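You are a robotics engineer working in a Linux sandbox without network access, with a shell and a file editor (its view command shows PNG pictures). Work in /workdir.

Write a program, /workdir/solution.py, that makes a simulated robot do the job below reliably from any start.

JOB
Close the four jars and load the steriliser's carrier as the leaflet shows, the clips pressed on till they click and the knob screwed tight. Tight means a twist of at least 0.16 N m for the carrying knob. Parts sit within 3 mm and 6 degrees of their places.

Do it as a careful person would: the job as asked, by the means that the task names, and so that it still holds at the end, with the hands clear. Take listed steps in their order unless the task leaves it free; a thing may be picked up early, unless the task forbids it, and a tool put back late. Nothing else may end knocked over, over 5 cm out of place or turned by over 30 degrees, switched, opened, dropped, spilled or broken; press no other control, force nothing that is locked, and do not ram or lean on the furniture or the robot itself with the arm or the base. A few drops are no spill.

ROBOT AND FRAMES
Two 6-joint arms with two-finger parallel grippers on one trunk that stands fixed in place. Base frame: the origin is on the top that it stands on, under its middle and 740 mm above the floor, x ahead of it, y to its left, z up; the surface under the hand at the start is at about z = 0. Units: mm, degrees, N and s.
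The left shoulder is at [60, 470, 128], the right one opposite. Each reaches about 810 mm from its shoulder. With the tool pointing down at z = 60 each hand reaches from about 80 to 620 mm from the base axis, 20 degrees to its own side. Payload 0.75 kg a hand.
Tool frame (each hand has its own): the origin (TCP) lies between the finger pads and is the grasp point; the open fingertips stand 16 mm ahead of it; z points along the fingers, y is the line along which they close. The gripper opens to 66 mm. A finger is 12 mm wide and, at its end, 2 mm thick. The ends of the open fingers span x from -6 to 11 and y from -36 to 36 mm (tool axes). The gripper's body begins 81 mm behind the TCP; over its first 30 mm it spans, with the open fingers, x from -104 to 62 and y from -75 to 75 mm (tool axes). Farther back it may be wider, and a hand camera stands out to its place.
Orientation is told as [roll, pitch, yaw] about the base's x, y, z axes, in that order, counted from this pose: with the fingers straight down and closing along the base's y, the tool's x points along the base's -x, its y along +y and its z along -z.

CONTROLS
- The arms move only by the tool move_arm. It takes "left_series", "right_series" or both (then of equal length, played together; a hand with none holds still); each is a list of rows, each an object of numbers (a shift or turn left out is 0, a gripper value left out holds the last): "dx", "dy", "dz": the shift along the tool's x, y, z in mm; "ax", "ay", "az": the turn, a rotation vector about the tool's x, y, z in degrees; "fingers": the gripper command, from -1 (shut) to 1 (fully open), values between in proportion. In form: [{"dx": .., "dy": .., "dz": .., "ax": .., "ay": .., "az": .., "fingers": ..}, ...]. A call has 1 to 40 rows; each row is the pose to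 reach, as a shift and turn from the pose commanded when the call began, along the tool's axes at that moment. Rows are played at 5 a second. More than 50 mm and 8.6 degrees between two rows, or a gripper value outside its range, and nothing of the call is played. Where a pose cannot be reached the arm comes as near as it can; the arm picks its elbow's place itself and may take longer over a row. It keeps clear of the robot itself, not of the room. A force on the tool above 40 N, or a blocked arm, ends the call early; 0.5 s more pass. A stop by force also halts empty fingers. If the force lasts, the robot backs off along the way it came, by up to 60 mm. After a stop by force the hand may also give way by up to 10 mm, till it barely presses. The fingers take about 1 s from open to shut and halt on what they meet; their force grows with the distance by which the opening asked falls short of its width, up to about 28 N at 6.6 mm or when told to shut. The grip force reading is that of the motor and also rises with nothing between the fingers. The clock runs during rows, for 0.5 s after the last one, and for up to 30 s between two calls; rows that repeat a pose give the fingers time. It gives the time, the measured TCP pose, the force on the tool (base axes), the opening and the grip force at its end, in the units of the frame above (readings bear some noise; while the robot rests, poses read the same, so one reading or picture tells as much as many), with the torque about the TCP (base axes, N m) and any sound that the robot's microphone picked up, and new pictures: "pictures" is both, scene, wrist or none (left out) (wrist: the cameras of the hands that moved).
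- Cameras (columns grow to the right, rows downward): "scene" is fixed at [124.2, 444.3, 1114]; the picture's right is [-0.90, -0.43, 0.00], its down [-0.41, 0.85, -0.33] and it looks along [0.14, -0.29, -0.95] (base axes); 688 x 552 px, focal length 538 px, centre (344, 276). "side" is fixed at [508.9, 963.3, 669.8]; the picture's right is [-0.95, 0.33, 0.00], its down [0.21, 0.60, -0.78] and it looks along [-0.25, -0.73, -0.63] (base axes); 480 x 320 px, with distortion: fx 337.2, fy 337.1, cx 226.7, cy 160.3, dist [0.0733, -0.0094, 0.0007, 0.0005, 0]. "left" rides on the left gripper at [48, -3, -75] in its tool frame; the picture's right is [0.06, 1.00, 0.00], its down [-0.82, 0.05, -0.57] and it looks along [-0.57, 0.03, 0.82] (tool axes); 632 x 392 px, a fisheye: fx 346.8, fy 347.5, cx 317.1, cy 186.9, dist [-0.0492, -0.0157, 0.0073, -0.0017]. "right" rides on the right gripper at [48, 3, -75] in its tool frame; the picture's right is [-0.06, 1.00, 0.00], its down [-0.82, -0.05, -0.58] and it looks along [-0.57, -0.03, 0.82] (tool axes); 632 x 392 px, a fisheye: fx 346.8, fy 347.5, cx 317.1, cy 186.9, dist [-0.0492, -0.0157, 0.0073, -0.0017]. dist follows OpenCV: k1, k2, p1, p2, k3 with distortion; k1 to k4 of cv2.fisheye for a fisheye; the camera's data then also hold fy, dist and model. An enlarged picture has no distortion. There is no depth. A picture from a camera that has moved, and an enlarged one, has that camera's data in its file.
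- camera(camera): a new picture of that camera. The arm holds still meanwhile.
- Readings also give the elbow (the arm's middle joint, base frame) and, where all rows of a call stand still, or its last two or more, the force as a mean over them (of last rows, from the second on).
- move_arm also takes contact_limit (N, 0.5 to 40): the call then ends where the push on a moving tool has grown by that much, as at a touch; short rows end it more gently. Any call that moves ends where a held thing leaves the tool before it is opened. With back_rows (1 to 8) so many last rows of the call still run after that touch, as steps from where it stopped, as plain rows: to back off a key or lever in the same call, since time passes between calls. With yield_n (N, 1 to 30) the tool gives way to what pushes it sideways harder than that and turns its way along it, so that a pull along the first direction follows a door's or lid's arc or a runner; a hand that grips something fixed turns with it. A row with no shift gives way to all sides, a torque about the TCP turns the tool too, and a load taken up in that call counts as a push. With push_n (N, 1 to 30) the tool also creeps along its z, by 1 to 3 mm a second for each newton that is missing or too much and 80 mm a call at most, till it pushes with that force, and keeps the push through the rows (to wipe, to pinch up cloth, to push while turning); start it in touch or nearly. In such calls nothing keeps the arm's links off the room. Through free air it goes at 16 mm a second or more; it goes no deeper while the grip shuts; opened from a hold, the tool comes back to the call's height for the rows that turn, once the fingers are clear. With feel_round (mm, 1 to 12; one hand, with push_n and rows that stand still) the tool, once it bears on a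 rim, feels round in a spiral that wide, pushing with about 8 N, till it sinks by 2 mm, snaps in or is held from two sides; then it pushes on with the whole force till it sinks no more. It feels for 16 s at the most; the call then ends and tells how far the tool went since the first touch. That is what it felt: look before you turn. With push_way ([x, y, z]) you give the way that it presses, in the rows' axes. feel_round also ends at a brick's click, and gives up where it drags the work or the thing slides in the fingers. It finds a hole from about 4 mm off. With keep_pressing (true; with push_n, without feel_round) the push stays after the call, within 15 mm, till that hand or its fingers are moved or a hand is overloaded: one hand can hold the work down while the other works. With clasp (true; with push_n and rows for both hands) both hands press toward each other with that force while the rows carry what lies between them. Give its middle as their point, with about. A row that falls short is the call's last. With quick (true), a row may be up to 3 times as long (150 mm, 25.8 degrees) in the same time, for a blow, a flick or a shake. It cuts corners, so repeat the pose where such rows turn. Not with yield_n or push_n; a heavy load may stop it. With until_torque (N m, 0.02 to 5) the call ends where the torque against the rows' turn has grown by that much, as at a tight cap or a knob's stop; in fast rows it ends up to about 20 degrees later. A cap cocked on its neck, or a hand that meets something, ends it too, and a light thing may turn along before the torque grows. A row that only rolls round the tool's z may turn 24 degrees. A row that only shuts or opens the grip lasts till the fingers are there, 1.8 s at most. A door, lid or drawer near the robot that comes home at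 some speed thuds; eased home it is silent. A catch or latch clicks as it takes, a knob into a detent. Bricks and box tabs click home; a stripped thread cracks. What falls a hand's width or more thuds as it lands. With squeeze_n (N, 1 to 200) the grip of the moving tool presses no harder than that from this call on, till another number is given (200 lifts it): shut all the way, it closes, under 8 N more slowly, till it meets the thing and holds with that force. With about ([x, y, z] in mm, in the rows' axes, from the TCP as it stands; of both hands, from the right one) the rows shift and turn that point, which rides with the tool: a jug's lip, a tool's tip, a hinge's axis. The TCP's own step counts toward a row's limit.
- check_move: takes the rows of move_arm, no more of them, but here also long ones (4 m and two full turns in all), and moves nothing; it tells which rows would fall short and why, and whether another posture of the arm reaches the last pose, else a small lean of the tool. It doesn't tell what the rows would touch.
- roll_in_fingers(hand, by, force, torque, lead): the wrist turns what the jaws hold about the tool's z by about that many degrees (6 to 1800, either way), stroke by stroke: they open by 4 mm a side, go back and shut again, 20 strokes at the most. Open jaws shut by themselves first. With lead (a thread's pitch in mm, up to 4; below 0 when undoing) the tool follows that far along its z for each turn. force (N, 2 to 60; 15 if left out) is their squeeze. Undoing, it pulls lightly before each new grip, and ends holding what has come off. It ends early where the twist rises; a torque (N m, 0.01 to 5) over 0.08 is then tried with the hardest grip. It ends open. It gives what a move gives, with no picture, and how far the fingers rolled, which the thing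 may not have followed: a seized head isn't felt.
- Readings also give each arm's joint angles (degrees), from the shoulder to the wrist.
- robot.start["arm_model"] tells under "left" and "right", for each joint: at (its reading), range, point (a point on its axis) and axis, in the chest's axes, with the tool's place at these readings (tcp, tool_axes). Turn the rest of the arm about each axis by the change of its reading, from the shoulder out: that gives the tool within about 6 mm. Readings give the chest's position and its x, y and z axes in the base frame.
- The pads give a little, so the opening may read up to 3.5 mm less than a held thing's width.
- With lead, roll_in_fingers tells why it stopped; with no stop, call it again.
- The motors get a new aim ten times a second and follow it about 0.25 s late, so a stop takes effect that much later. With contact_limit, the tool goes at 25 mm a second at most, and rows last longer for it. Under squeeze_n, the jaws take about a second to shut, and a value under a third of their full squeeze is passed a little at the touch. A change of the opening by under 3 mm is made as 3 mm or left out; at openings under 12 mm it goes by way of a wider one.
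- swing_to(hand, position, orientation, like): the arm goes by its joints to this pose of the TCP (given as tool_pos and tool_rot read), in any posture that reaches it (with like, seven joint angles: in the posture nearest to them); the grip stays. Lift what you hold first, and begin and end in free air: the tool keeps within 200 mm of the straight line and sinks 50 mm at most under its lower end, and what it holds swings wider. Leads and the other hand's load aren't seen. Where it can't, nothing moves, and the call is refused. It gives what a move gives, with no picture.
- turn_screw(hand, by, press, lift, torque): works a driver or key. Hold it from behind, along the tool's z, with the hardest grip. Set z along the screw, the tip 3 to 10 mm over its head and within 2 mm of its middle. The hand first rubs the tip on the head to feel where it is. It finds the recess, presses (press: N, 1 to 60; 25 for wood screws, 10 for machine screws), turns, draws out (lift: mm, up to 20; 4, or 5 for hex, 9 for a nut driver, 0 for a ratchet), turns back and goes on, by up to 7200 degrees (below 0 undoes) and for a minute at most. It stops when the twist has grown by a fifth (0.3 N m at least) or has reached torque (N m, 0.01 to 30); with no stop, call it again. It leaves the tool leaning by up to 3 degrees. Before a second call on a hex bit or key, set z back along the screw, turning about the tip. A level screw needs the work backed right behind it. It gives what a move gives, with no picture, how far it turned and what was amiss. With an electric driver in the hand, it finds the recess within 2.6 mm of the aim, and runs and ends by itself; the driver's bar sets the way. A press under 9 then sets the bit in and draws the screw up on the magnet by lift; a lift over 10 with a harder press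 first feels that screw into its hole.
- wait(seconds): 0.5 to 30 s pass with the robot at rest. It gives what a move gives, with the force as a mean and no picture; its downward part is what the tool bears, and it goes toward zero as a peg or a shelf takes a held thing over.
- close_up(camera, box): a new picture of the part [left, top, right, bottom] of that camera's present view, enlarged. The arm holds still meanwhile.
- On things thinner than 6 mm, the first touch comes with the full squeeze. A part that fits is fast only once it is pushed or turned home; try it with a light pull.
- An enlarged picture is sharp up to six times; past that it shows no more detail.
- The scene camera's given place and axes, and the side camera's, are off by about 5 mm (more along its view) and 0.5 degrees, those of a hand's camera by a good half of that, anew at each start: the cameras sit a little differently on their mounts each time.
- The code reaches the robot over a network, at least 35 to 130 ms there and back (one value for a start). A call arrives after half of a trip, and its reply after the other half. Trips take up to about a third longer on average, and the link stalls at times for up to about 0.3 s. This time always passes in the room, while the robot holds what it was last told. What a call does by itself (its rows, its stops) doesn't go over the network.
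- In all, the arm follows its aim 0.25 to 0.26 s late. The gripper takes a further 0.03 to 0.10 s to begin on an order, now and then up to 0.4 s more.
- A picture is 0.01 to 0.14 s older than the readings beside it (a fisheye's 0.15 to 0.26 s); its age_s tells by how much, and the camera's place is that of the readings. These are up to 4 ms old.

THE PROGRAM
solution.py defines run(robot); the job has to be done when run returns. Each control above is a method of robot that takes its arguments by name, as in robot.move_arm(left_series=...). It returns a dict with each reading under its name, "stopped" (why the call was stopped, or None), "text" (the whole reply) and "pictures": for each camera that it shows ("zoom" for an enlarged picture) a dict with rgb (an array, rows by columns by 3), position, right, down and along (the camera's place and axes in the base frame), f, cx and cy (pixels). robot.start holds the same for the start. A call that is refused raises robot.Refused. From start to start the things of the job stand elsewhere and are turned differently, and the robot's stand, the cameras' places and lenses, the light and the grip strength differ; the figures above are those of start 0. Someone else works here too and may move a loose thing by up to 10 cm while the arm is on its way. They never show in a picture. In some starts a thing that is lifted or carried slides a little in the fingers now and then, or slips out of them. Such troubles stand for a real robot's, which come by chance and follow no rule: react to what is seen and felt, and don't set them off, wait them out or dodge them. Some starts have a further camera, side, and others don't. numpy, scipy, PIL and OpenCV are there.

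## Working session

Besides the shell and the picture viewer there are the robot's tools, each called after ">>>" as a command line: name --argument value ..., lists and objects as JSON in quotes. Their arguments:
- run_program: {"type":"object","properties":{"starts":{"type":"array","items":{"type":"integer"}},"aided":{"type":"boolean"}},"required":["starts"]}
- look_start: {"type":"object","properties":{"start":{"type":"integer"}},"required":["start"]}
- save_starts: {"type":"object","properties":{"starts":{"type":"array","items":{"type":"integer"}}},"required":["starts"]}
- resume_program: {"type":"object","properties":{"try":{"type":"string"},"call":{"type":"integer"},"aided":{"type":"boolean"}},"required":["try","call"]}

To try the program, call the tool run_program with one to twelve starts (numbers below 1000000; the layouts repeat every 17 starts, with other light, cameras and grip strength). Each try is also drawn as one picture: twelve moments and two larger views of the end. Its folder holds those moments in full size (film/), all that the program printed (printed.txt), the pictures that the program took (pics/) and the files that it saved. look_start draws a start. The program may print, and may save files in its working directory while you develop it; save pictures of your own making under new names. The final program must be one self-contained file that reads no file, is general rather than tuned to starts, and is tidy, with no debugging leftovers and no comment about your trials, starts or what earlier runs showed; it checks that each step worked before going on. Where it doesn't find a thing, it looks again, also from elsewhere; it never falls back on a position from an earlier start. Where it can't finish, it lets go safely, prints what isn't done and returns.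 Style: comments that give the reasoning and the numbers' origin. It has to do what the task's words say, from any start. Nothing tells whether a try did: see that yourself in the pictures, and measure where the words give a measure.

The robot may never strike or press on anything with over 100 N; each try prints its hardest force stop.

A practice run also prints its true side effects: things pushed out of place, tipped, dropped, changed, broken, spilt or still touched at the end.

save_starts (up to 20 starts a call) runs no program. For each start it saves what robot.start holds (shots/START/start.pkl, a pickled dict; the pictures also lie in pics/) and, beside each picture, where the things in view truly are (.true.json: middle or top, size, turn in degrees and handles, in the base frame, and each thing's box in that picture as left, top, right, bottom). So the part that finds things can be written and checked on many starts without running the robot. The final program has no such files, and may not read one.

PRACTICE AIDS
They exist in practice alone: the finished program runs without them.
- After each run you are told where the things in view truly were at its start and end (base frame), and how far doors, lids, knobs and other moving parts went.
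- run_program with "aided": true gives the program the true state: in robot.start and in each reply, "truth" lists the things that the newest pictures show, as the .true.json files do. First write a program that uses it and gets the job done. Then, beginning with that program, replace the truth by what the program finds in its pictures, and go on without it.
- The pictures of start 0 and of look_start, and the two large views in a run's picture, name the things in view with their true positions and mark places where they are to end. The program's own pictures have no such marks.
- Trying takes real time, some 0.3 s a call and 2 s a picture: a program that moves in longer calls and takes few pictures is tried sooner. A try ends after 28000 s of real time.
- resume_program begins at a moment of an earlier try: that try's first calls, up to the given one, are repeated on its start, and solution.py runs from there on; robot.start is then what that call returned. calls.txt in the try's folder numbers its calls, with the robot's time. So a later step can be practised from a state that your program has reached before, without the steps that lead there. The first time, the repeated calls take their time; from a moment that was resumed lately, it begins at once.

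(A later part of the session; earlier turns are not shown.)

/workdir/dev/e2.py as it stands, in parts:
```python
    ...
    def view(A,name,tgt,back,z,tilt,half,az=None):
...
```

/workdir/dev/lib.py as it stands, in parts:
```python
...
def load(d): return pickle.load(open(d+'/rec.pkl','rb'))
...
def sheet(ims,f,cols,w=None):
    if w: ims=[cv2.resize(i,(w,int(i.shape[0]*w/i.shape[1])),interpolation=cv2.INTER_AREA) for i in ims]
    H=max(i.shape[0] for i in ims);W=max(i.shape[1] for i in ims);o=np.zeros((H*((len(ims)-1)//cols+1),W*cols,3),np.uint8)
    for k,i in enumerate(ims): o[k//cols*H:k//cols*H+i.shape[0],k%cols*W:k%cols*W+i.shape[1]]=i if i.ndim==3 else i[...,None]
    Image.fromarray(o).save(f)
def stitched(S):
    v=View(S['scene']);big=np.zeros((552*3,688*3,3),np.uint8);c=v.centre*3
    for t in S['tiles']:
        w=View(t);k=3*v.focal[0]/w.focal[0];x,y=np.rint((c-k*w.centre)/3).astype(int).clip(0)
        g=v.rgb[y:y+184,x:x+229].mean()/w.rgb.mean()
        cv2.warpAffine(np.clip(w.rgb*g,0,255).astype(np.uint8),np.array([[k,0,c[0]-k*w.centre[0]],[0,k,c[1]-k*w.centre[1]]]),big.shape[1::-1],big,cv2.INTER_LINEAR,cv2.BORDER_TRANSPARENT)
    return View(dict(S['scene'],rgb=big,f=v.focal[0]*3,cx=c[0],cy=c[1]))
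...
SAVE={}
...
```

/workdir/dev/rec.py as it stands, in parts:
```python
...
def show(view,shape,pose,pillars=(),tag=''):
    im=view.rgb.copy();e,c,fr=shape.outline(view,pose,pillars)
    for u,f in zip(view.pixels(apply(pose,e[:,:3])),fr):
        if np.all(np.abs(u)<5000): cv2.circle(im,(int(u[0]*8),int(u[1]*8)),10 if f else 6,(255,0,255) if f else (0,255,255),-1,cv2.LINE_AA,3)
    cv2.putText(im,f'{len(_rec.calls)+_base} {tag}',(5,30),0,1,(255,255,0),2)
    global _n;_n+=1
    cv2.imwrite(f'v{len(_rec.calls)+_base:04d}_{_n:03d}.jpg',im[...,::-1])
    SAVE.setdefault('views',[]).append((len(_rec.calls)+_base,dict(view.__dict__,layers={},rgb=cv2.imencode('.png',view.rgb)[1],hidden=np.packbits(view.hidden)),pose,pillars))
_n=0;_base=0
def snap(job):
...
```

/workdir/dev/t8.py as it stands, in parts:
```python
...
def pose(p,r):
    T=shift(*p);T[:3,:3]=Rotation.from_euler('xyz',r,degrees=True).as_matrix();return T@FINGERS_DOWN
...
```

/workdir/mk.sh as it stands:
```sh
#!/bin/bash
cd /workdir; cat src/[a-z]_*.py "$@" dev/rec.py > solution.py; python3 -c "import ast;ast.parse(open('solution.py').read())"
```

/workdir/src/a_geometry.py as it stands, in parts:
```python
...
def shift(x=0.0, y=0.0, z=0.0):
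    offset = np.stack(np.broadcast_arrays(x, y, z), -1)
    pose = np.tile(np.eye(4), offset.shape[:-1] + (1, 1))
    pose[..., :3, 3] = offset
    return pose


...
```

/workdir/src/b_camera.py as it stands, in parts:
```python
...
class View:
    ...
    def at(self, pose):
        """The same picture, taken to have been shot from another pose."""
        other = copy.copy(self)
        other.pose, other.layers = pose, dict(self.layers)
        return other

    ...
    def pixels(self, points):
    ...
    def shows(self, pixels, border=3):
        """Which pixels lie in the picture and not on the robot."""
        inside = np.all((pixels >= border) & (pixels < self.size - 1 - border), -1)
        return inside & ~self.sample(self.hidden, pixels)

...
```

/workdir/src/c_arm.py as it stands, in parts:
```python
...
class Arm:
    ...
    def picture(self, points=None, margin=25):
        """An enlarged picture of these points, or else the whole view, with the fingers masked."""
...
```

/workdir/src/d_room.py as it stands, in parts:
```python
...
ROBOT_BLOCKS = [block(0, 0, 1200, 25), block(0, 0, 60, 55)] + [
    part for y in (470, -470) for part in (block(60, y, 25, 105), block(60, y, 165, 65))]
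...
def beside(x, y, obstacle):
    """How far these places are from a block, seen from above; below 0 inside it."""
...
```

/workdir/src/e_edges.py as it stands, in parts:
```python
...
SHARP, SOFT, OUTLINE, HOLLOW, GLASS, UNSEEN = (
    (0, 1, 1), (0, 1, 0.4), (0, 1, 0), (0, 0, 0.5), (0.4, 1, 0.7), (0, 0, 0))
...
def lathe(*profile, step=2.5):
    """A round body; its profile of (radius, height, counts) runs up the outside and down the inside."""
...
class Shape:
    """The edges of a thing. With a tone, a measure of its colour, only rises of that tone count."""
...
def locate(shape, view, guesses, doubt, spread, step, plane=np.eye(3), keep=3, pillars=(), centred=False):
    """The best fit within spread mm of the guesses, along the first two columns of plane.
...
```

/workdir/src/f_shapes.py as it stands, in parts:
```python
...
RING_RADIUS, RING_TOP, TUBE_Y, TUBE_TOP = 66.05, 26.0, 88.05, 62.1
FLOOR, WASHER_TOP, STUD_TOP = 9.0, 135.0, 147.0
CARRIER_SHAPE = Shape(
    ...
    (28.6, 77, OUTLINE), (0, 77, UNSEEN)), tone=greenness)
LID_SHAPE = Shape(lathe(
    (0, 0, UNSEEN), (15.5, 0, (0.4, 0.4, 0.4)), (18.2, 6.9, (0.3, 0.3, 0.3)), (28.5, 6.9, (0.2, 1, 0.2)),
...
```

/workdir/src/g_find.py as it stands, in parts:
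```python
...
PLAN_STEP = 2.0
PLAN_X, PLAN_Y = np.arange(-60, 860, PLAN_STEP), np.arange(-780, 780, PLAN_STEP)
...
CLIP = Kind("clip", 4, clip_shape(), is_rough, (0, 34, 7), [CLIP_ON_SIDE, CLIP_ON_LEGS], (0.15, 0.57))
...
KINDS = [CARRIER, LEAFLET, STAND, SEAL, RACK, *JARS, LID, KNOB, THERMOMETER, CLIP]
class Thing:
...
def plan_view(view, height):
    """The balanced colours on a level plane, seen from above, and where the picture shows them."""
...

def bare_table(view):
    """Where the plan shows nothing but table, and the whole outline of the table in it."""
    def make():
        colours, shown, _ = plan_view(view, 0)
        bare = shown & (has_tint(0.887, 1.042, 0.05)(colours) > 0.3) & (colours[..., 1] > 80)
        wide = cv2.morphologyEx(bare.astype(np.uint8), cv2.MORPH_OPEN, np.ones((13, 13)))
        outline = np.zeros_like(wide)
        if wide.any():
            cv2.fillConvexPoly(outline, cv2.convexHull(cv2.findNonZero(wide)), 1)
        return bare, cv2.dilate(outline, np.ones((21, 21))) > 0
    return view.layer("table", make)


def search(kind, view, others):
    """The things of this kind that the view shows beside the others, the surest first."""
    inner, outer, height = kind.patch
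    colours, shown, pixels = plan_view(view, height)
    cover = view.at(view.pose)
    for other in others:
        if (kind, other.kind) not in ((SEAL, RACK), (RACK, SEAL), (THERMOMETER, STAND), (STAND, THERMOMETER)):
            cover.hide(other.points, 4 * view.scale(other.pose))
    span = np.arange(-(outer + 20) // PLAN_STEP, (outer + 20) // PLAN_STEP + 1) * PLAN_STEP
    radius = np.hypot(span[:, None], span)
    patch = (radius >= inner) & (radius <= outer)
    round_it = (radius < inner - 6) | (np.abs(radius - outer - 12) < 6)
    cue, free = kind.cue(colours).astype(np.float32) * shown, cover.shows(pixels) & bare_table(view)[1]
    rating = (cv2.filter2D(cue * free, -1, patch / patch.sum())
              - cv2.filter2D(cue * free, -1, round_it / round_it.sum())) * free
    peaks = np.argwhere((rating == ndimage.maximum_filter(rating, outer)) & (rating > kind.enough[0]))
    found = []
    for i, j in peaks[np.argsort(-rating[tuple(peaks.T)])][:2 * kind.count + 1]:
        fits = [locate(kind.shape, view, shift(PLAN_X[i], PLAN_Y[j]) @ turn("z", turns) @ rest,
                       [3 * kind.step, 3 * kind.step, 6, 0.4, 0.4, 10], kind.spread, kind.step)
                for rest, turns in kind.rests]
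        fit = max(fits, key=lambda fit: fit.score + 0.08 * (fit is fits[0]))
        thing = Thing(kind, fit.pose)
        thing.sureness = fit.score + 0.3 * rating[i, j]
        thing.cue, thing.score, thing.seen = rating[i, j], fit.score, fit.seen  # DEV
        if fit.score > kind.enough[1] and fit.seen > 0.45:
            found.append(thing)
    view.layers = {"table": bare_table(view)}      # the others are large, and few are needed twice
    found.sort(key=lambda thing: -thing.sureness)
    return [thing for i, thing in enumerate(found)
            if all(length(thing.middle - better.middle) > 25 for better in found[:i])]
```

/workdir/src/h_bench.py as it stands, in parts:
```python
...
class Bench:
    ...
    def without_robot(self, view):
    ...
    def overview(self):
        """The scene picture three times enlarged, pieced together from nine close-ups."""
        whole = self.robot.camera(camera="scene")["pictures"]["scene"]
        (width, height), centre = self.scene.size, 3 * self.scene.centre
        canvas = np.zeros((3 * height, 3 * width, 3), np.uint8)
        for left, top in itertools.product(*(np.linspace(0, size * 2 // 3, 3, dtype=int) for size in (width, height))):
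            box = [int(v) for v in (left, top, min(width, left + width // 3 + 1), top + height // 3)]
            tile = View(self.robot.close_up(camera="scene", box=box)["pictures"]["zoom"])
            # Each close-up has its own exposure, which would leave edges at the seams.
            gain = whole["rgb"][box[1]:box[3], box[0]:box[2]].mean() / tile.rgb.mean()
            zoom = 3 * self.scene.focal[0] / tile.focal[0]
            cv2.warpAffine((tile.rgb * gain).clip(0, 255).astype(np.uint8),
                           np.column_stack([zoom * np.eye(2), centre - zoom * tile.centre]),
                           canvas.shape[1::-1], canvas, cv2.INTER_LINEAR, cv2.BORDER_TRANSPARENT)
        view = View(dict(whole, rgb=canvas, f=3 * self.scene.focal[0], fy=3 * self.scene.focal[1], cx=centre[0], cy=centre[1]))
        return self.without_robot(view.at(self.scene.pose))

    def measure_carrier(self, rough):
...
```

View /tmp/a.png

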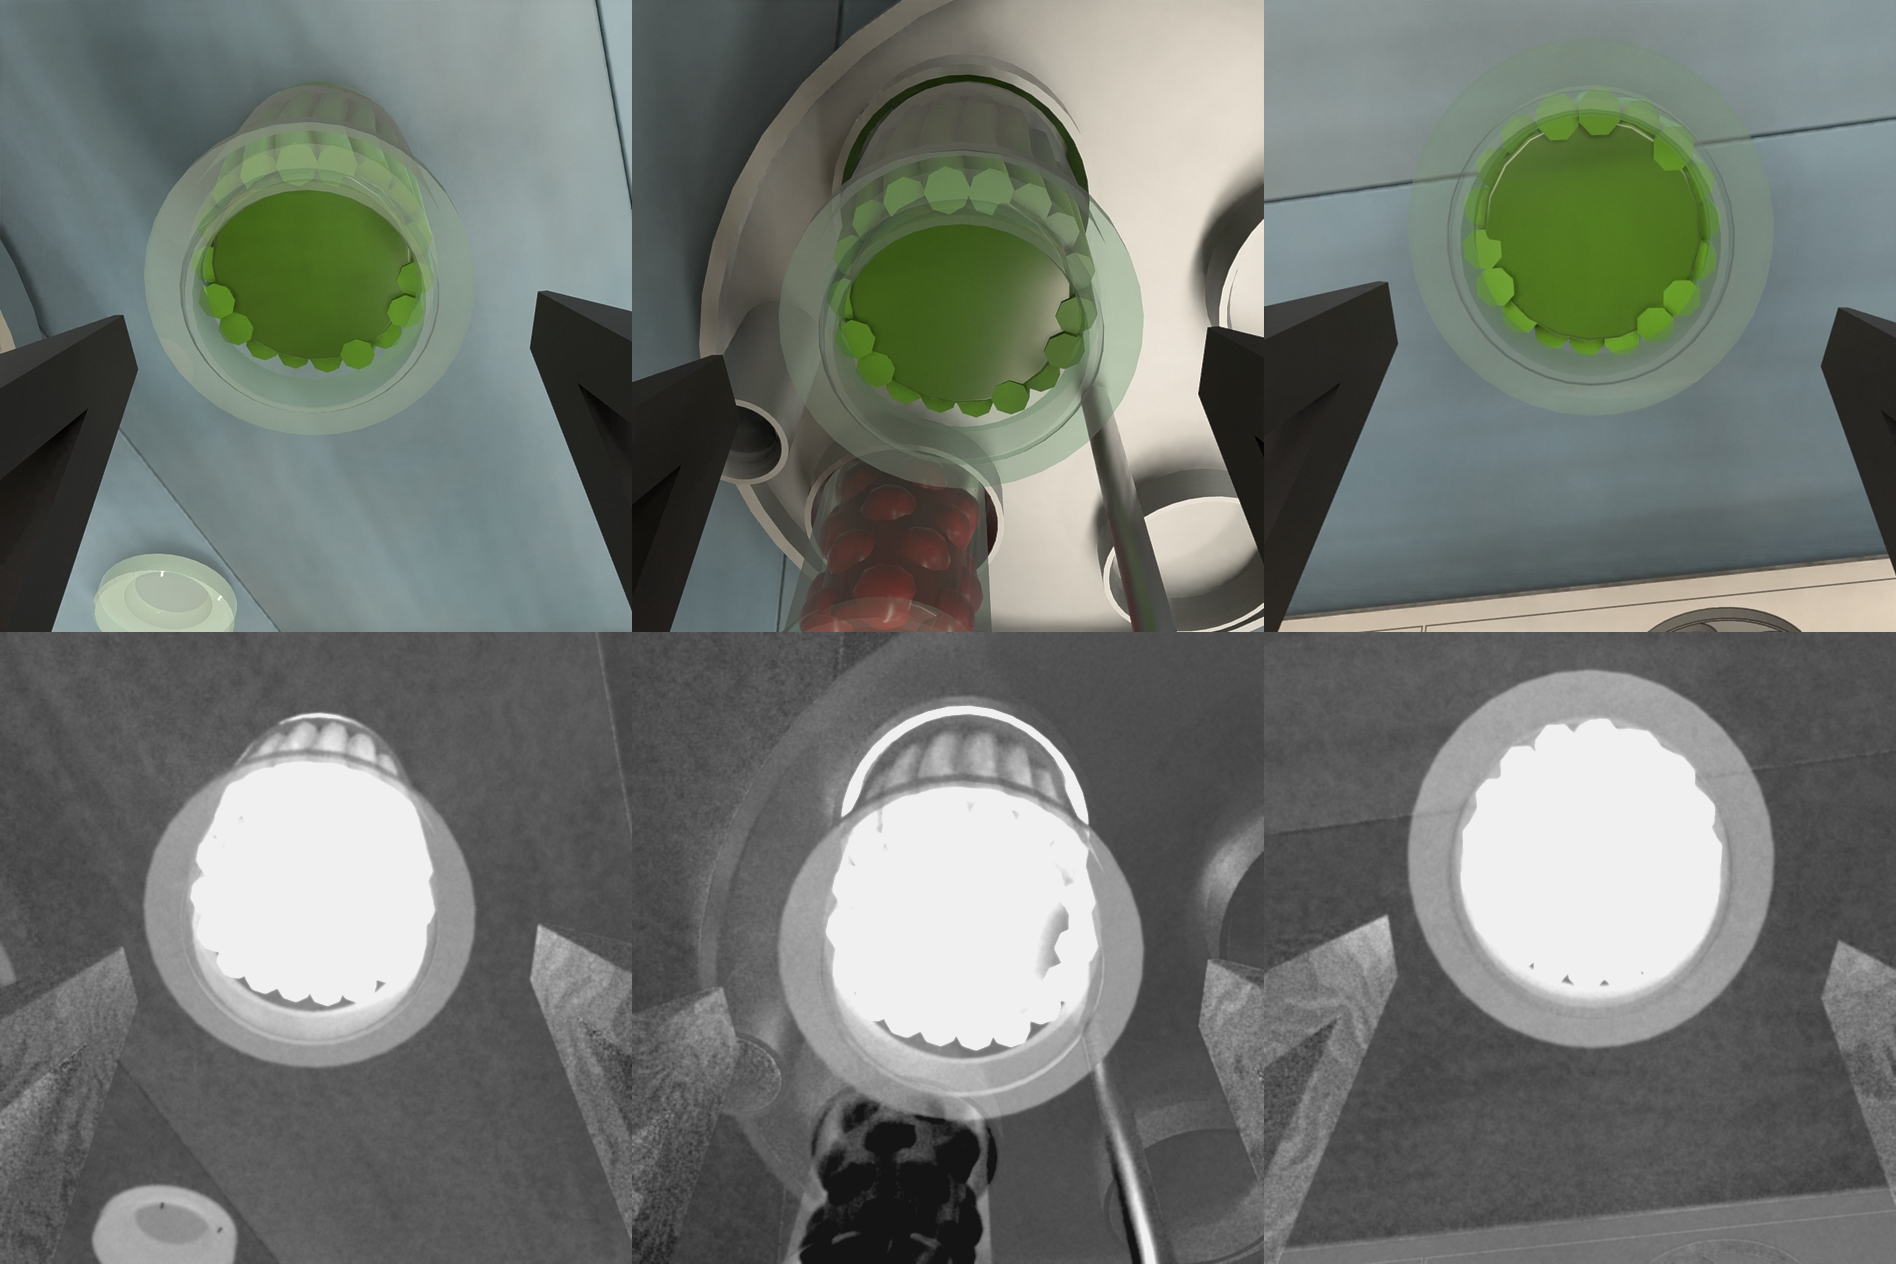

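```bash
cd /workdir && cat dev/v8.py; ls runs/015_start19/pics | head -20; cat runs/015_start19/pics/$(ls runs/015_start19/pics | grep json | head -3 | tail -1) | head -c 700; head -30 runs/015_start19/calls.txt | cut -c1-150
```

```text
exec(open('dev/lib.py').read())
ims=[];ALL={}
for s in (18,19,20,22,23,24,25,29,32,33):
    st,calls,S=load(f'runs/013_start{s}');v=stitched(S);im=v.rgb.copy();t0=time.time();print(s,end=' ');things=[]
    for side in('left','right'):
        q=np.array([125*np.sign(SHOULDERS[side][1,3]),-35,112,0,103,0.]);u,f,t=[SHOULDERS[side]@l for l in chain(q)]
        for P in (apply(SHOULDERS[side],grid([-100,100],[-100,100],[-128])*[.8,.8,1]),apply(u,grid([-35,95],[-65,65],[0,340])),apply(f,grid([0,300],[-35,35],[-35,35])),apply(t,grid([-100,60],[-75,75],[-200,-60]))): v.hide(P,3)
    v.hide(grid([-50,50],[-50,50],[0,60]),2);v.hide(grid([-25,25],[-25,25],[0,800]),2)
    for k in KINDS:
        o=search(k,v,things);things+=o[:k.count]
        for a in o[:k.count]: e,c,fr=k.shape.outline(v,a.pose);dots(v,apply(a.pose,e[:,:3]),im,r=2)
        print(k.name[:5],' '.join('%.2f/%.2f'%(a.cue,a.score)+('!' if i>=k.count else '') for i,a in enumerate(o))+(' MISSING' if len(o)<k.count else ''),end='; ')
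    print(round(time.time()-t0,1));ims.append(im);ALL[s]=[(t.kind.name,t.pose) for t in things]
sheet(ims[:9],'/tmp/a.png',3,680);pickle.dump(ALL,open('/tmp/det.pkl','wb'))
000_left.json
000_left.png
000_right.json
000_right.png
000_scene.json
000_scene.png
000_side.json
000_side.png
017_scene.json
017_scene.png
018_zoom.json
018_zoom.png
019_zoom.json
019_zoom.png
020_zoom.json
020_zoom.png
021_zoom.json
021_zoom.png
022_zoom.json
022_zoom.png
{"position": [369.9, -239.1, 1575.2], "right": [0.9812, 0.193, 0.0], "down": [0.1905, -0.9684, -0.1608], "along": [-0.031, 0.1578, -0.987], "f": 581.0, "cx": 344.0, "cy": 276.0, "age_s": 0.099}1 0.8 s swing_to
2 3.8 s move_arm
3 7.6 s move_arm
4 11.4 s move_arm
5 15.0 s move_arm
6 16.4 s move_arm
7 17.2 s swing_to
8 20.0 s move_arm
9 23.9 s move_arm
10 27.7 s move_arm
11 31.5 s move_arm
12 32.9 s move_arm
13 33.0 s camera
14 33.1 s close_up
15 33.2 s close_up
16 33.3 s close_up
17 33.4 s close_up
18 33.6 s close_up
19 33.7 s close_up
20 33.8 s close_up
21 33.9 s close_up
22 34.0 s close_up
23 35.0 s close_up
24 47.6 s move_arm
25 51.0 s move_arm
26 54.2 s move_arm
27 57.4 s move_arm
28 57.5 s close_up
29 61.7 s move_arm
30 61.8 s close_up
```

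```bash
cd /workdir && ls runs/015_start19/pics | sed -n 9,40p | tr '\n' ' ' && cat >> dev/lib.py <<'E'
import json
def pic(f):
    d=json.load(open(f+'.json'));d['rgb']=np.array(Image.open(f+'.png').convert('RGB'));return d
def loadsnap(f):
    class U(pickle.Unpickler):
        def persistent_load(s,p): return None if p[0]=='robot' else globals()[p[1]] if p[0]=='class' else next(k for k in KINDS if k.name==p[1])
    job=U(open(f,'rb')).load()
    for v in [job.scene]+[a.lens for a in job.arms]: v.layers={}
    return job
def show(*a,**k): pass
E
cat > dev/q3.py <<'E'
exec(open('dev/lib.py').read())
ims=[]
for run,near in (('015_start19',(672,-165)),('015_start0',(662,-238))):
    fs=sorted(f[:-4] for f in glob.glob(f'runs/{run}/pics/*.png'));i=[k for k,f in enumerate(fs) if 'scene' in f][1]
    v=stitched(dict(scene=pic(fs[i]),tiles=[pic(f) for f in fs[i+1:i+10]]))
    b=loadsnap(sorted(glob.glob(f'runs/{run}/*.snap'))[0]);v=v.at(b.scene.pose)
    oth=[t for t in b.things if t.kind is not CLIP]
    CLIP.enough=(0.05,0.3)
    for t in search(CLIP,v,oth): print(run,t.middle,t.cue,t.score,t.seen)
    u=v.pixels([*near,7]).astype(int);ims.append(cv2.resize(v.rgb[u[1]-150:u[1]+150,u[0]-150:u[0]+150],None,fx=2,fy=2))
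    col,shown,_=plan_view(v,7);ims.append((col*(0.5+0.5*bare_table(v)[1][...,None])).clip(0,255).astype(np.uint8))
sheet(ims,'/tmp/a.png',2)
E
python3 dev/q3.py
```

```text
017_scene.json 017_scene.png 018_zoom.json 018_zoom.png 019_zoom.json 019_zoom.png 020_zoom.json 020_zoom.png 021_zoom.json 021_zoom.png 022_zoom.json 022_zoom.png 023_zoom.json 023_zoom.png 024_zoom.json 024_zoom.png 025_zoom.json 025_zoom.png 026_zoom.json 026_zoom.png 027_zoom.json 027_zoom.png 034_zoom.json 034_zoom.png 037_zoom.json 037_zoom.png 039_zoom.json 039_zoom.png 041_zoom.json 041_zoom.png 044_zoom.json 044_zoom.png 015_start19 [ 389.97 -332.71    7.42] 0.43062627 0.9131738919773965 1.0
015_start19 [ 176.48 -169.41    6.91] 0.37541598 0.7614672841221447 1.0
015_start19 [21.24 -1.54  7.21] 0.55758274 0.5772822360535966 1.0
015_start19 [ -69.24 -614.34    6.85] 0.46421582 0.4753646594433069 1.0
015_start19 [ -8.54 446.34  16.68] 0.38292915 0.48643205538381423 1.0
015_start19 [-54.96 -35.77   6.92] 0.40537983 0.43038786840918264 1.0
015_start19 [ 870.69 -571.35    6.91] 0.3967024 0.4257281731581205 0.9273270283723246
015_start19 [-47.97 234.09   6.48] 0.42236465 0.3592245445475471 1.0
015_start19 [ -69.37 -192.2     6.81] 0.39975008 0.3132925138061966 1.0
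015_start0 [ 548.87 -256.64    7.29] 0.3809244 0.7868736737396256 1.0
015_start0 [ 35.74 -26.52   5.93] 0.43746215 0.535789258330698 1.0
015_start0 [-47.26 391.35   6.1 ] 0.3803221 0.4043171097595184 1.0
015_start0 [-57.23 -35.17   6.71] 0.3271559 0.41211784030303517 1.0
015_start0 [-63.55  98.06   6.45] 0.45215705 0.3640140130013815 1.0
015_start0 [ -54.39 -152.29    6.54] 0.37455028 0.3772076163414267 1.0
015_start0 [-65.92 232.64   5.38] 0.4476959 0.3465409372324141 1.0
015_start0 [-67.22 352.28   7.31] 0.39661658 0.35840520627605466 1.0
015_start0 [ -59.9  -287.88    6.91] 0.33082128 0.3643764966380351 1.0
```

View /tmp/a.png

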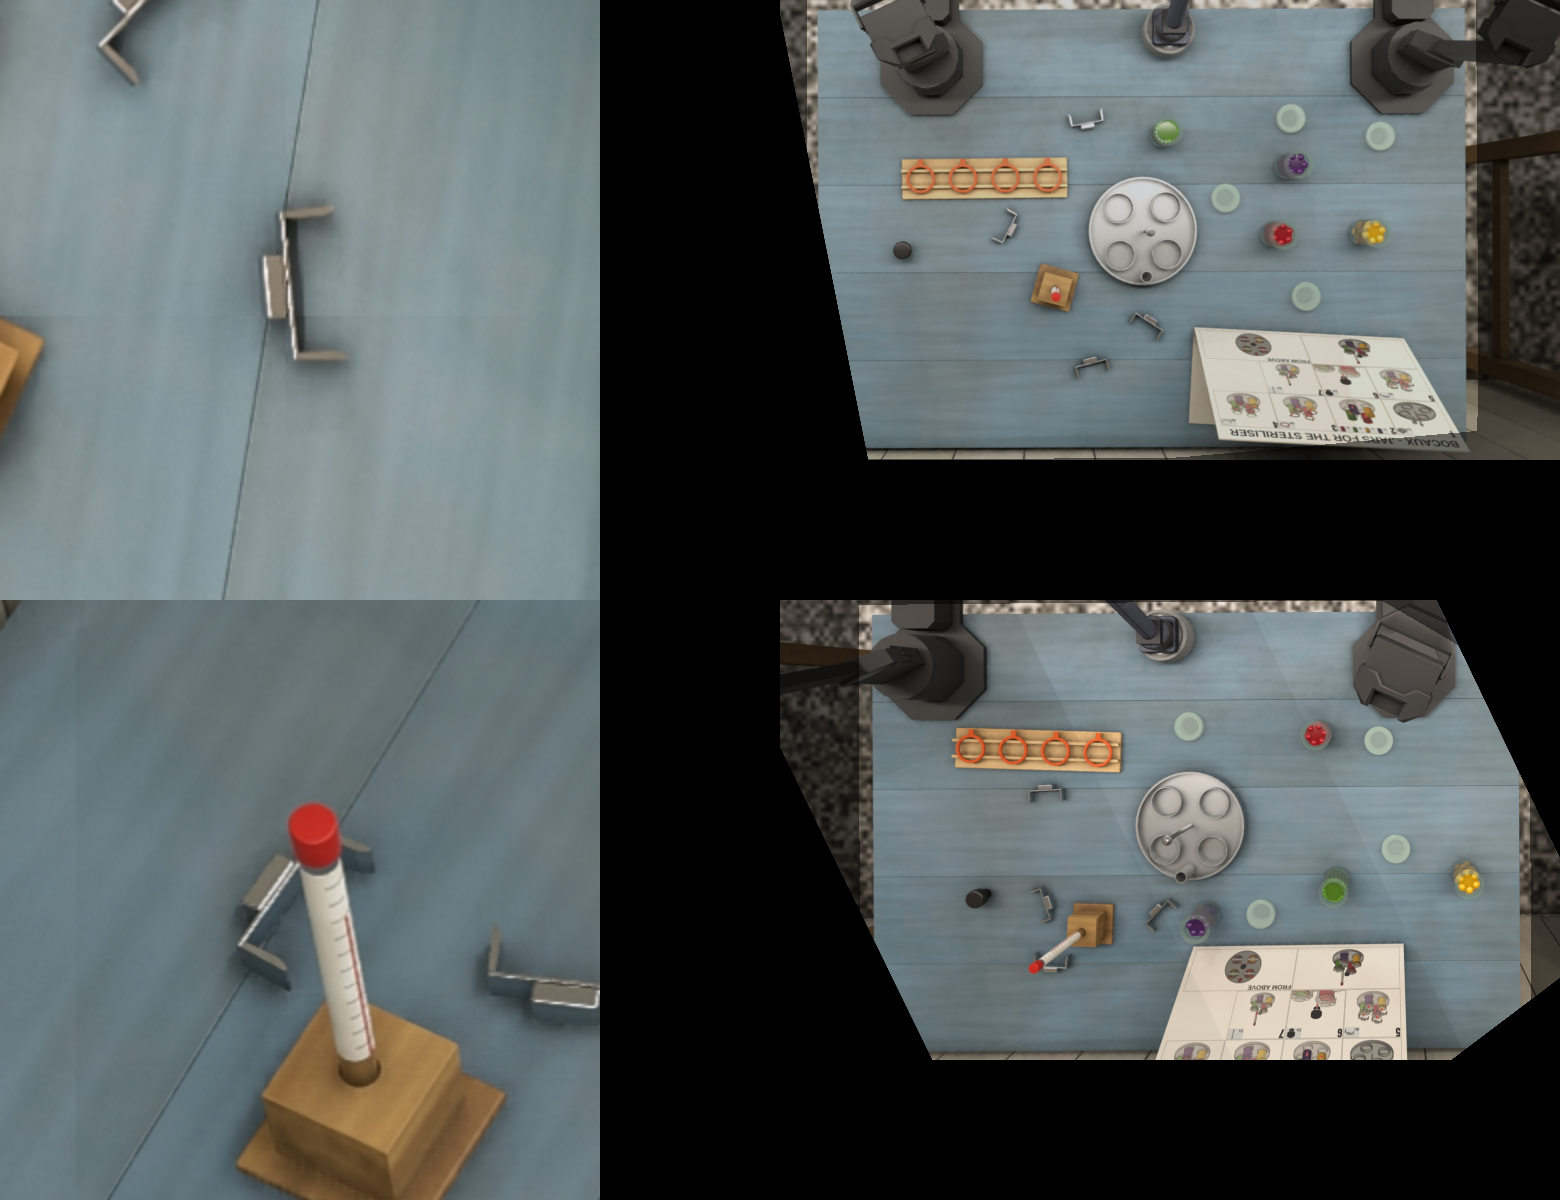

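```bash
cd /workdir && python3 - <<'E'
import re
def sub(f,a,b,n=1):
    s=open(f).read();assert s.count(a)>=1,(f,a);open(f,'w').write(s.replace(a,b,n))
# shapes
sub('src/f_shapes.py','FLOOR, WASHER_TOP, STUD_TOP = 9.0, 135.0, 147.0','FLOOR, JAR_FOOT, WASHER_TOP, STUD_TOP = 9.0, 12.0, 135.0, 147.0')
sub('src/f_shapes.py','LID_SHAPE = Shape(lathe(','''# From close above, the thin wall hardly shows and the fruit's edges mislead; the flange is plain.
FLANGE_SHAPE = Shape(lathe((0, 72, UNSEEN), (28.6, 72, OUTLINE), (28.6, 77, OUTLINE), (0, 77, UNSEEN), step=1.5),
                     tone=greenness)
LID_SHAPE = Shape(lathe(''')
f='src/g_find.py'
sub(f,'''    """Where the plan shows nothing but table, and the whole outline of the table in it."""''','''    """For each place of the plan, how far it lies beyond the table's edge; below 0 on the table."""''')
sub(f,'''        return bare, cv2.dilate(outline, np.ones((21, 21))) > 0
''','''        beyond = PLAN_STEP * (ndimage.distance_transform_edt(1 - outline) - ndimage.distance_transform_edt(outline))
        robot = np.min([beside(PLAN_X[:, None], PLAN_Y, part) for part in ROBOT_BLOCKS], 0)
        return np.where(robot > 5, beyond, np.inf)
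''')
sub(f,'def bare_table(view):','def off_table(view):')
sub(f,'''    cue, free = kind.cue(colours).astype(np.float32) * shown, cover.shows(pixels) & bare_table(view)[1]
''','''    # A tall thing may lean out over the edge, while the floor's pattern would pass for low ones.
    cue, free = kind.cue(colours).astype(np.float32), cover.shows(pixels) & (off_table(view) < min(20, 3 * height - 30))
''')
sub(f,"    colours, shown, pixels = plan_view(view, height)\n    cover","    colours, _, pixels = plan_view(view, height)\n    cover")
sub(f,"[:2 * kind.count + 1]:","[:3 * kind.count]:")
sub(f,"fits = [locate(kind.shape, view, shift","fits = [locate(kind.shape, cover, shift")
sub(f,'''        fit = max(fits, key=lambda fit: fit.score + 0.08 * (fit is fits[0]))
        thing = Thing(kind, fit.pose)
''','''        best = np.argmax([fit.score + 0.08 * (fit is fits[0]) for fit in fits])
        # Its height is better known from how it rests than from its size in the picture.
        fit, sight = fits[best], fits[best].pose[:3, 3] - view.eye
        thing = Thing(kind, shift(*(sight * (kind.rests[best][0][2, 3] - fit.pose[2, 3]) / sight[2])) @ fit.pose)
''')
sub(f,'{"table": bare_table(view)}','{"table": off_table(view)}')
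sub('src/h_bench.py',"        return self.without_robot(view.at(self.scene.pose))\n","        SAVE.setdefault('overviews',[]).append(pack(self.without_robot(view.at(self.scene.pose))))  # DEV\n        return self.without_robot(view.at(self.scene.pose))\n")
sub('dev/rec.py',"dict(view.__dict__,layers={},rgb=cv2.imencode('.png',view.rgb)[1],hidden=np.packbits(view.hidden))","pack(view)")
sub('dev/rec.py',"_n=0;_base=0","def pack(view): return dict(view.__dict__,layers={},rgb=cv2.imencode('.png',view.rgb)[1],hidden=np.packbits(view.hidden))\n_n=0;_base=0")
E
sed -i 's/col\*(0.5+0.5\*bare_table(v)\[1\]\[...,None\])/col*(0.5+0.5*(off_table(v)<0)[...,None])/' dev/q3.py; python3 dev/q3.py; python3 dev/v8.py
```

```text
015_start19 [ 389.97 -332.72    7.02] 0.43062627 0.9131738919773965 1.0
015_start19 [591.97 -50.34   7.  ] 0.3588376 0.8207378524435855 1.0
015_start19 [ 176.5  -169.42    7.02] 0.37541598 0.7614672841221447 1.0
015_start19 [ 675.7  -155.05    7.02] 0.33212957 0.7025353652647877 1.0
015_start19 [ 468.14 -138.18   16.9 ] 0.11796574 0.6127605380721761 0.5290753098188752
015_start19 [ 475.38 -515.79   16.9 ] 0.116210036 0.5145519203069037 1.0
015_start19 [450.09  36.29  16.9 ] 0.08477613 0.475260926087483 0.45270890725436175
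015_start19 [ -17.84 -604.69    7.  ] 0.14346218 0.4359844668409316 1.0
015_start19 [623.75  34.74   7.02] 0.14383748 0.41400865360413935 0.8147612156295224
015_start19 [781.4   66.45   7.  ] 0.11034753 0.4174732032384944 0.7274481427882297
015_start19 [506.69 -32.02   7.  ] 0.09361635 0.33070637630206884 0.7067052580800771
015_start19 [696.54  31.04   7.02] 0.10074694 0.3163520557422613 1.0
015_start0 [569.73 -15.16   6.98] 0.32682583 0.8086723470398467 1.0
015_start0 [ 548.97 -256.82    7.  ] 0.3809244 0.7868736737396256 1.0
015_start0 [ 326.16 -246.01    7.01] 0.32313845 0.7603473416590273 1.0
015_start0 [ 664.35 -226.79    7.01] 0.29215086 0.5221458357241682 0.7226242161119151
015_start0 [ 42.97 -26.27   7.  ] 0.17462502 0.433202136696148 1.0
015_start0 [ 115.13 -576.71   16.9 ] 0.13578616 0.4366505295413856 1.0
015_start0 [431.59 134.83   6.99] 0.10518951 0.4435165043813847 0.7086092715231788
015_start0 [129.9  372.29   6.98] 0.10818674 0.39650640351196587 1.0
015_start0 [317.62 152.52  16.9 ] 0.0818326 0.38820003221845273 0.674928503336511
015_start0 [ 175.31 -393.61    7.  ] 0.08854848 0.3265452540120665 0.8234442836468886
18 carri  MISSING; leafl 0.43/0.98; stand 0.74/0.80; seal 0.77/0.98 0.76/0.98 MISSING; rack 0.17/0.99; cherr 0.57/0.61; bean  0.66/0.67; mirab  MISSING; damso  MISSING; lid 0.52/0.91 0.53/0.90 0.43/0.92 0.44/0.90; knob 0.92/0.81; therm 0.99/0.91; clip 0.46/0.80 0.38/0.78 0.41/0.71 0.37/0.72; 8.3
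19 carri 0.91/0.81; leafl 0.39/0.99; stand 0.80/0.86; seal 0.78/0.94 0.78/0.94 0.78/0.93 0.78/0.92; rack 0.24/0.95; cherr 0.71/0.60; bean  0.50/0.63; mirab 0.78/0.62; damso 0.43/0.64; lid 0.69/0.87 0.70/0.84 0.74/0.80 0.69/0.77; knob 0.89/0.82; therm 0.85/0.82; clip 0.44/0.90 0.38/0.78 0.36/0.73 0.34/0.73; 6.9
20 carri 0.58/0.80; leafl 0.46/0.96; stand 0.80/0.78; seal 0.78/0.95 0.80/0.92 0.48/0.95 MISSING; rack 0.20/0.96; cherr  MISSING; bean  0.71/0.68; mirab 0.74/0.63; damso 0.38/0.66; lid 0.51/0.82 0.52/0.77 0.45/0.77 MISSING; knob 0.94/0.89; therm 0.96/0.90; clip 0.42/0.70 0.37/0.69 0.39/0.67 0.35/0.67; 8.0
22 carri 0.82/0.82; leafl 0.33/0.99; stand 0.74/0.80; seal 0.75/0.91 0.71/0.89 0.66/0.87 0.66/0.86; rack 0.16/0.92; cherr  MISSING; bean  0.68/0.76; mirab 0.72/0.63; damso 0.48/0.60; lid 0.75/0.88 0.71/0.88 0.68/0.89 0.72/0.84; knob 0.95/0.90; therm 0.97/0.93; clip 0.42/0.83 0.36/0.74 0.32/0.73 0.33/0.70; 6.7
23 carri 0.70/0.82; leafl 0.45/0.93; stand 0.76/0.80; seal 0.78/0.95 0.72/0.95 0.70/0.93 0.69/0.93; rack 0.23/0.96; cherr  MISSING; bean  0.60/0.62; mirab 0.71/0.63; damso 0.48/0.62; lid 0.61/0.89 0.61/0.87 0.68/0.82 0.53/0.86; knob 0.93/0.81; therm 0.97/0.92; clip 0.40/0.78 0.38/0.76 0.31/0.75 0.32/0.70; 7.2
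24 carri 0.73/0.85; leafl 0.40/0.99 0.15/0.47! 0.15/0.47!; stand 0.76/0.81; seal 0.77/0.97 0.79/0.97 0.80/0.96 0.78/0.96; rack 0.26/0.96; cherr 0.74/0.63; bean  0.71/0.68; mirab 0.74/0.62; damso 0.46/0.57; lid 0.67/0.94 0.66/0.92 0.69/0.88 0.71/0.83; knob 0.94/0.91; therm 0.91/0.90; clip 0.42/0.84 0.44/0.82 0.43/0.75 0.37/0.75; 6.6
25 carri 0.76/0.82; leafl 0.37/0.97; stand 0.80/0.88; seal 0.78/0.95 0.80/0.93 0.76/0.93 0.78/0.91; rack 0.23/0.95; cherr 0.65/0.45; bean  0.70/0.60; mirab 0.70/0.59; damso 0.39/0.55; lid 0.77/0.93 0.82/0.89 0.82/0.88 0.84/0.86; knob 0.91/0.84; therm 0.82/0.77; clip 0.33/0.92 0.39/0.79 0.37/0.78 0.34/0.76; 7.3
29 carri 0.58/0.90; leafl 0.37/0.99 0.16/0.52! 0.17/0.42!; stand 0.84/0.70; seal 0.77/0.96 0.79/0.95 0.77/0.95 0.77/0.95; rack 0.26/0.95; cherr 0.65/0.66; bean  0.69/0.63; mirab 0.78/0.66; damso 0.47/0.63; lid 0.70/0.89 0.48/0.88 0.63/0.80 0.45/0.84; knob 0.95/0.90; therm 0.95/0.92; clip 0.43/0.83 0.39/0.82 0.34/0.78 0.31/0.70; 7.5
32 carri 0.85/0.83; leafl 0.36/1.00; stand 0.82/0.77; seal 0.81/0.96 0.80/0.96 0.82/0.95 0.80/0.95; rack 0.26/0.91; cherr 0.70/0.63; bean  0.50/0.69; mirab 0.77/0.63; damso 0.52/0.57; lid 0.73/0.85 0.64/0.88 0.70/0.85 0.58/0.85; knob 0.88/0.90; therm 0.98/0.94; clip 0.37/0.85 0.37/0.81 0.43/0.73 0.29/0.74; 6.6
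33 carri 0.75/0.80; leafl 0.44/0.99 0.16/0.43!; stand 0.75/0.79; seal 0.79/0.97 0.80/0.97 0.80/0.96 0.81/0.95; rack 0.26/0.97; cherr 0.62/0.60; bean  0.73/0.68; mirab  MISSING; damso 0.42/0.67; lid 0.66/0.82 0.70/0.76 0.64/0.77 0.68/0.75; knob 0.95/0.91; therm 0.97/0.92; clip 0.35/0.83 0.33/0.78 0.35/0.73 0.37/0.71; 6.8
```

```bash
cd /workdir && ls shots | tr '\n' ' '; cat > dev/q4.py <<'E'
import json,glob,numpy as np
seen={}
for f in sorted(glob.glob('shots/*/**/*scene*.true.json',recursive=True)):
    s=int(f.split('/')[1]);d=json.load(open(f));d=d if isinstance(d,list) else d.get('things',d)
    for t in d:
        if 'carrier' in t['name']:
            c=np.array(t['centre'] if 'centre' in t else t['middle']);seen.setdefault(s%17,[]).append((s,c[:2].tolist(),t.get('yaw'),round(min(np.hypot(c[0]-60,abs(c[1])-470),999))))
for k in sorted(seen): print(k,seen[k])
E
python3 dev/q4.py
```

```text
0 1 10 11 12 13 14 15 16 2 3 4 5 6 7 8 9 0 [(0, [374.0, 45.0], -92.0, 528)]
1 [(1, [189.0, 20.0], 168.0, 468)]
2 [(2, [395.0, -51.0], -89.0, 536)]
3 [(3, [347.0, 91.0], -88.0, 475)]
4 [(4, [372.0, 97.0], -96.0, 486)]
5 [(5, [368.0, 65.0], -84.0, 509)]
6 [(6, [345.0, 53.0], -91.0, 505)]
7 [(7, [410.0, 13.0], -92.0, 576)]
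8 [(8, [383.0, 57.0], -91.0, 524)]
9 [(9, [390.0, 50.0], -90.0, 534)]
10 [(10, [340.0, 0.0], -90.0, 547)]
11 [(11, [390.0, -50.0], -90.0, 534)]
12 [(12, [343.0, 39.0], -1.0, 516)]
13 [(13, [390.0, 50.0], -90.0, 534)]
14 [(14, [327.0, -4.0], -93.0, 537)]
15 [(15, [420.0, -49.0], -91.0, 554)]
16 [(16, [372.0, 24.0], -74.0, 544)]
```

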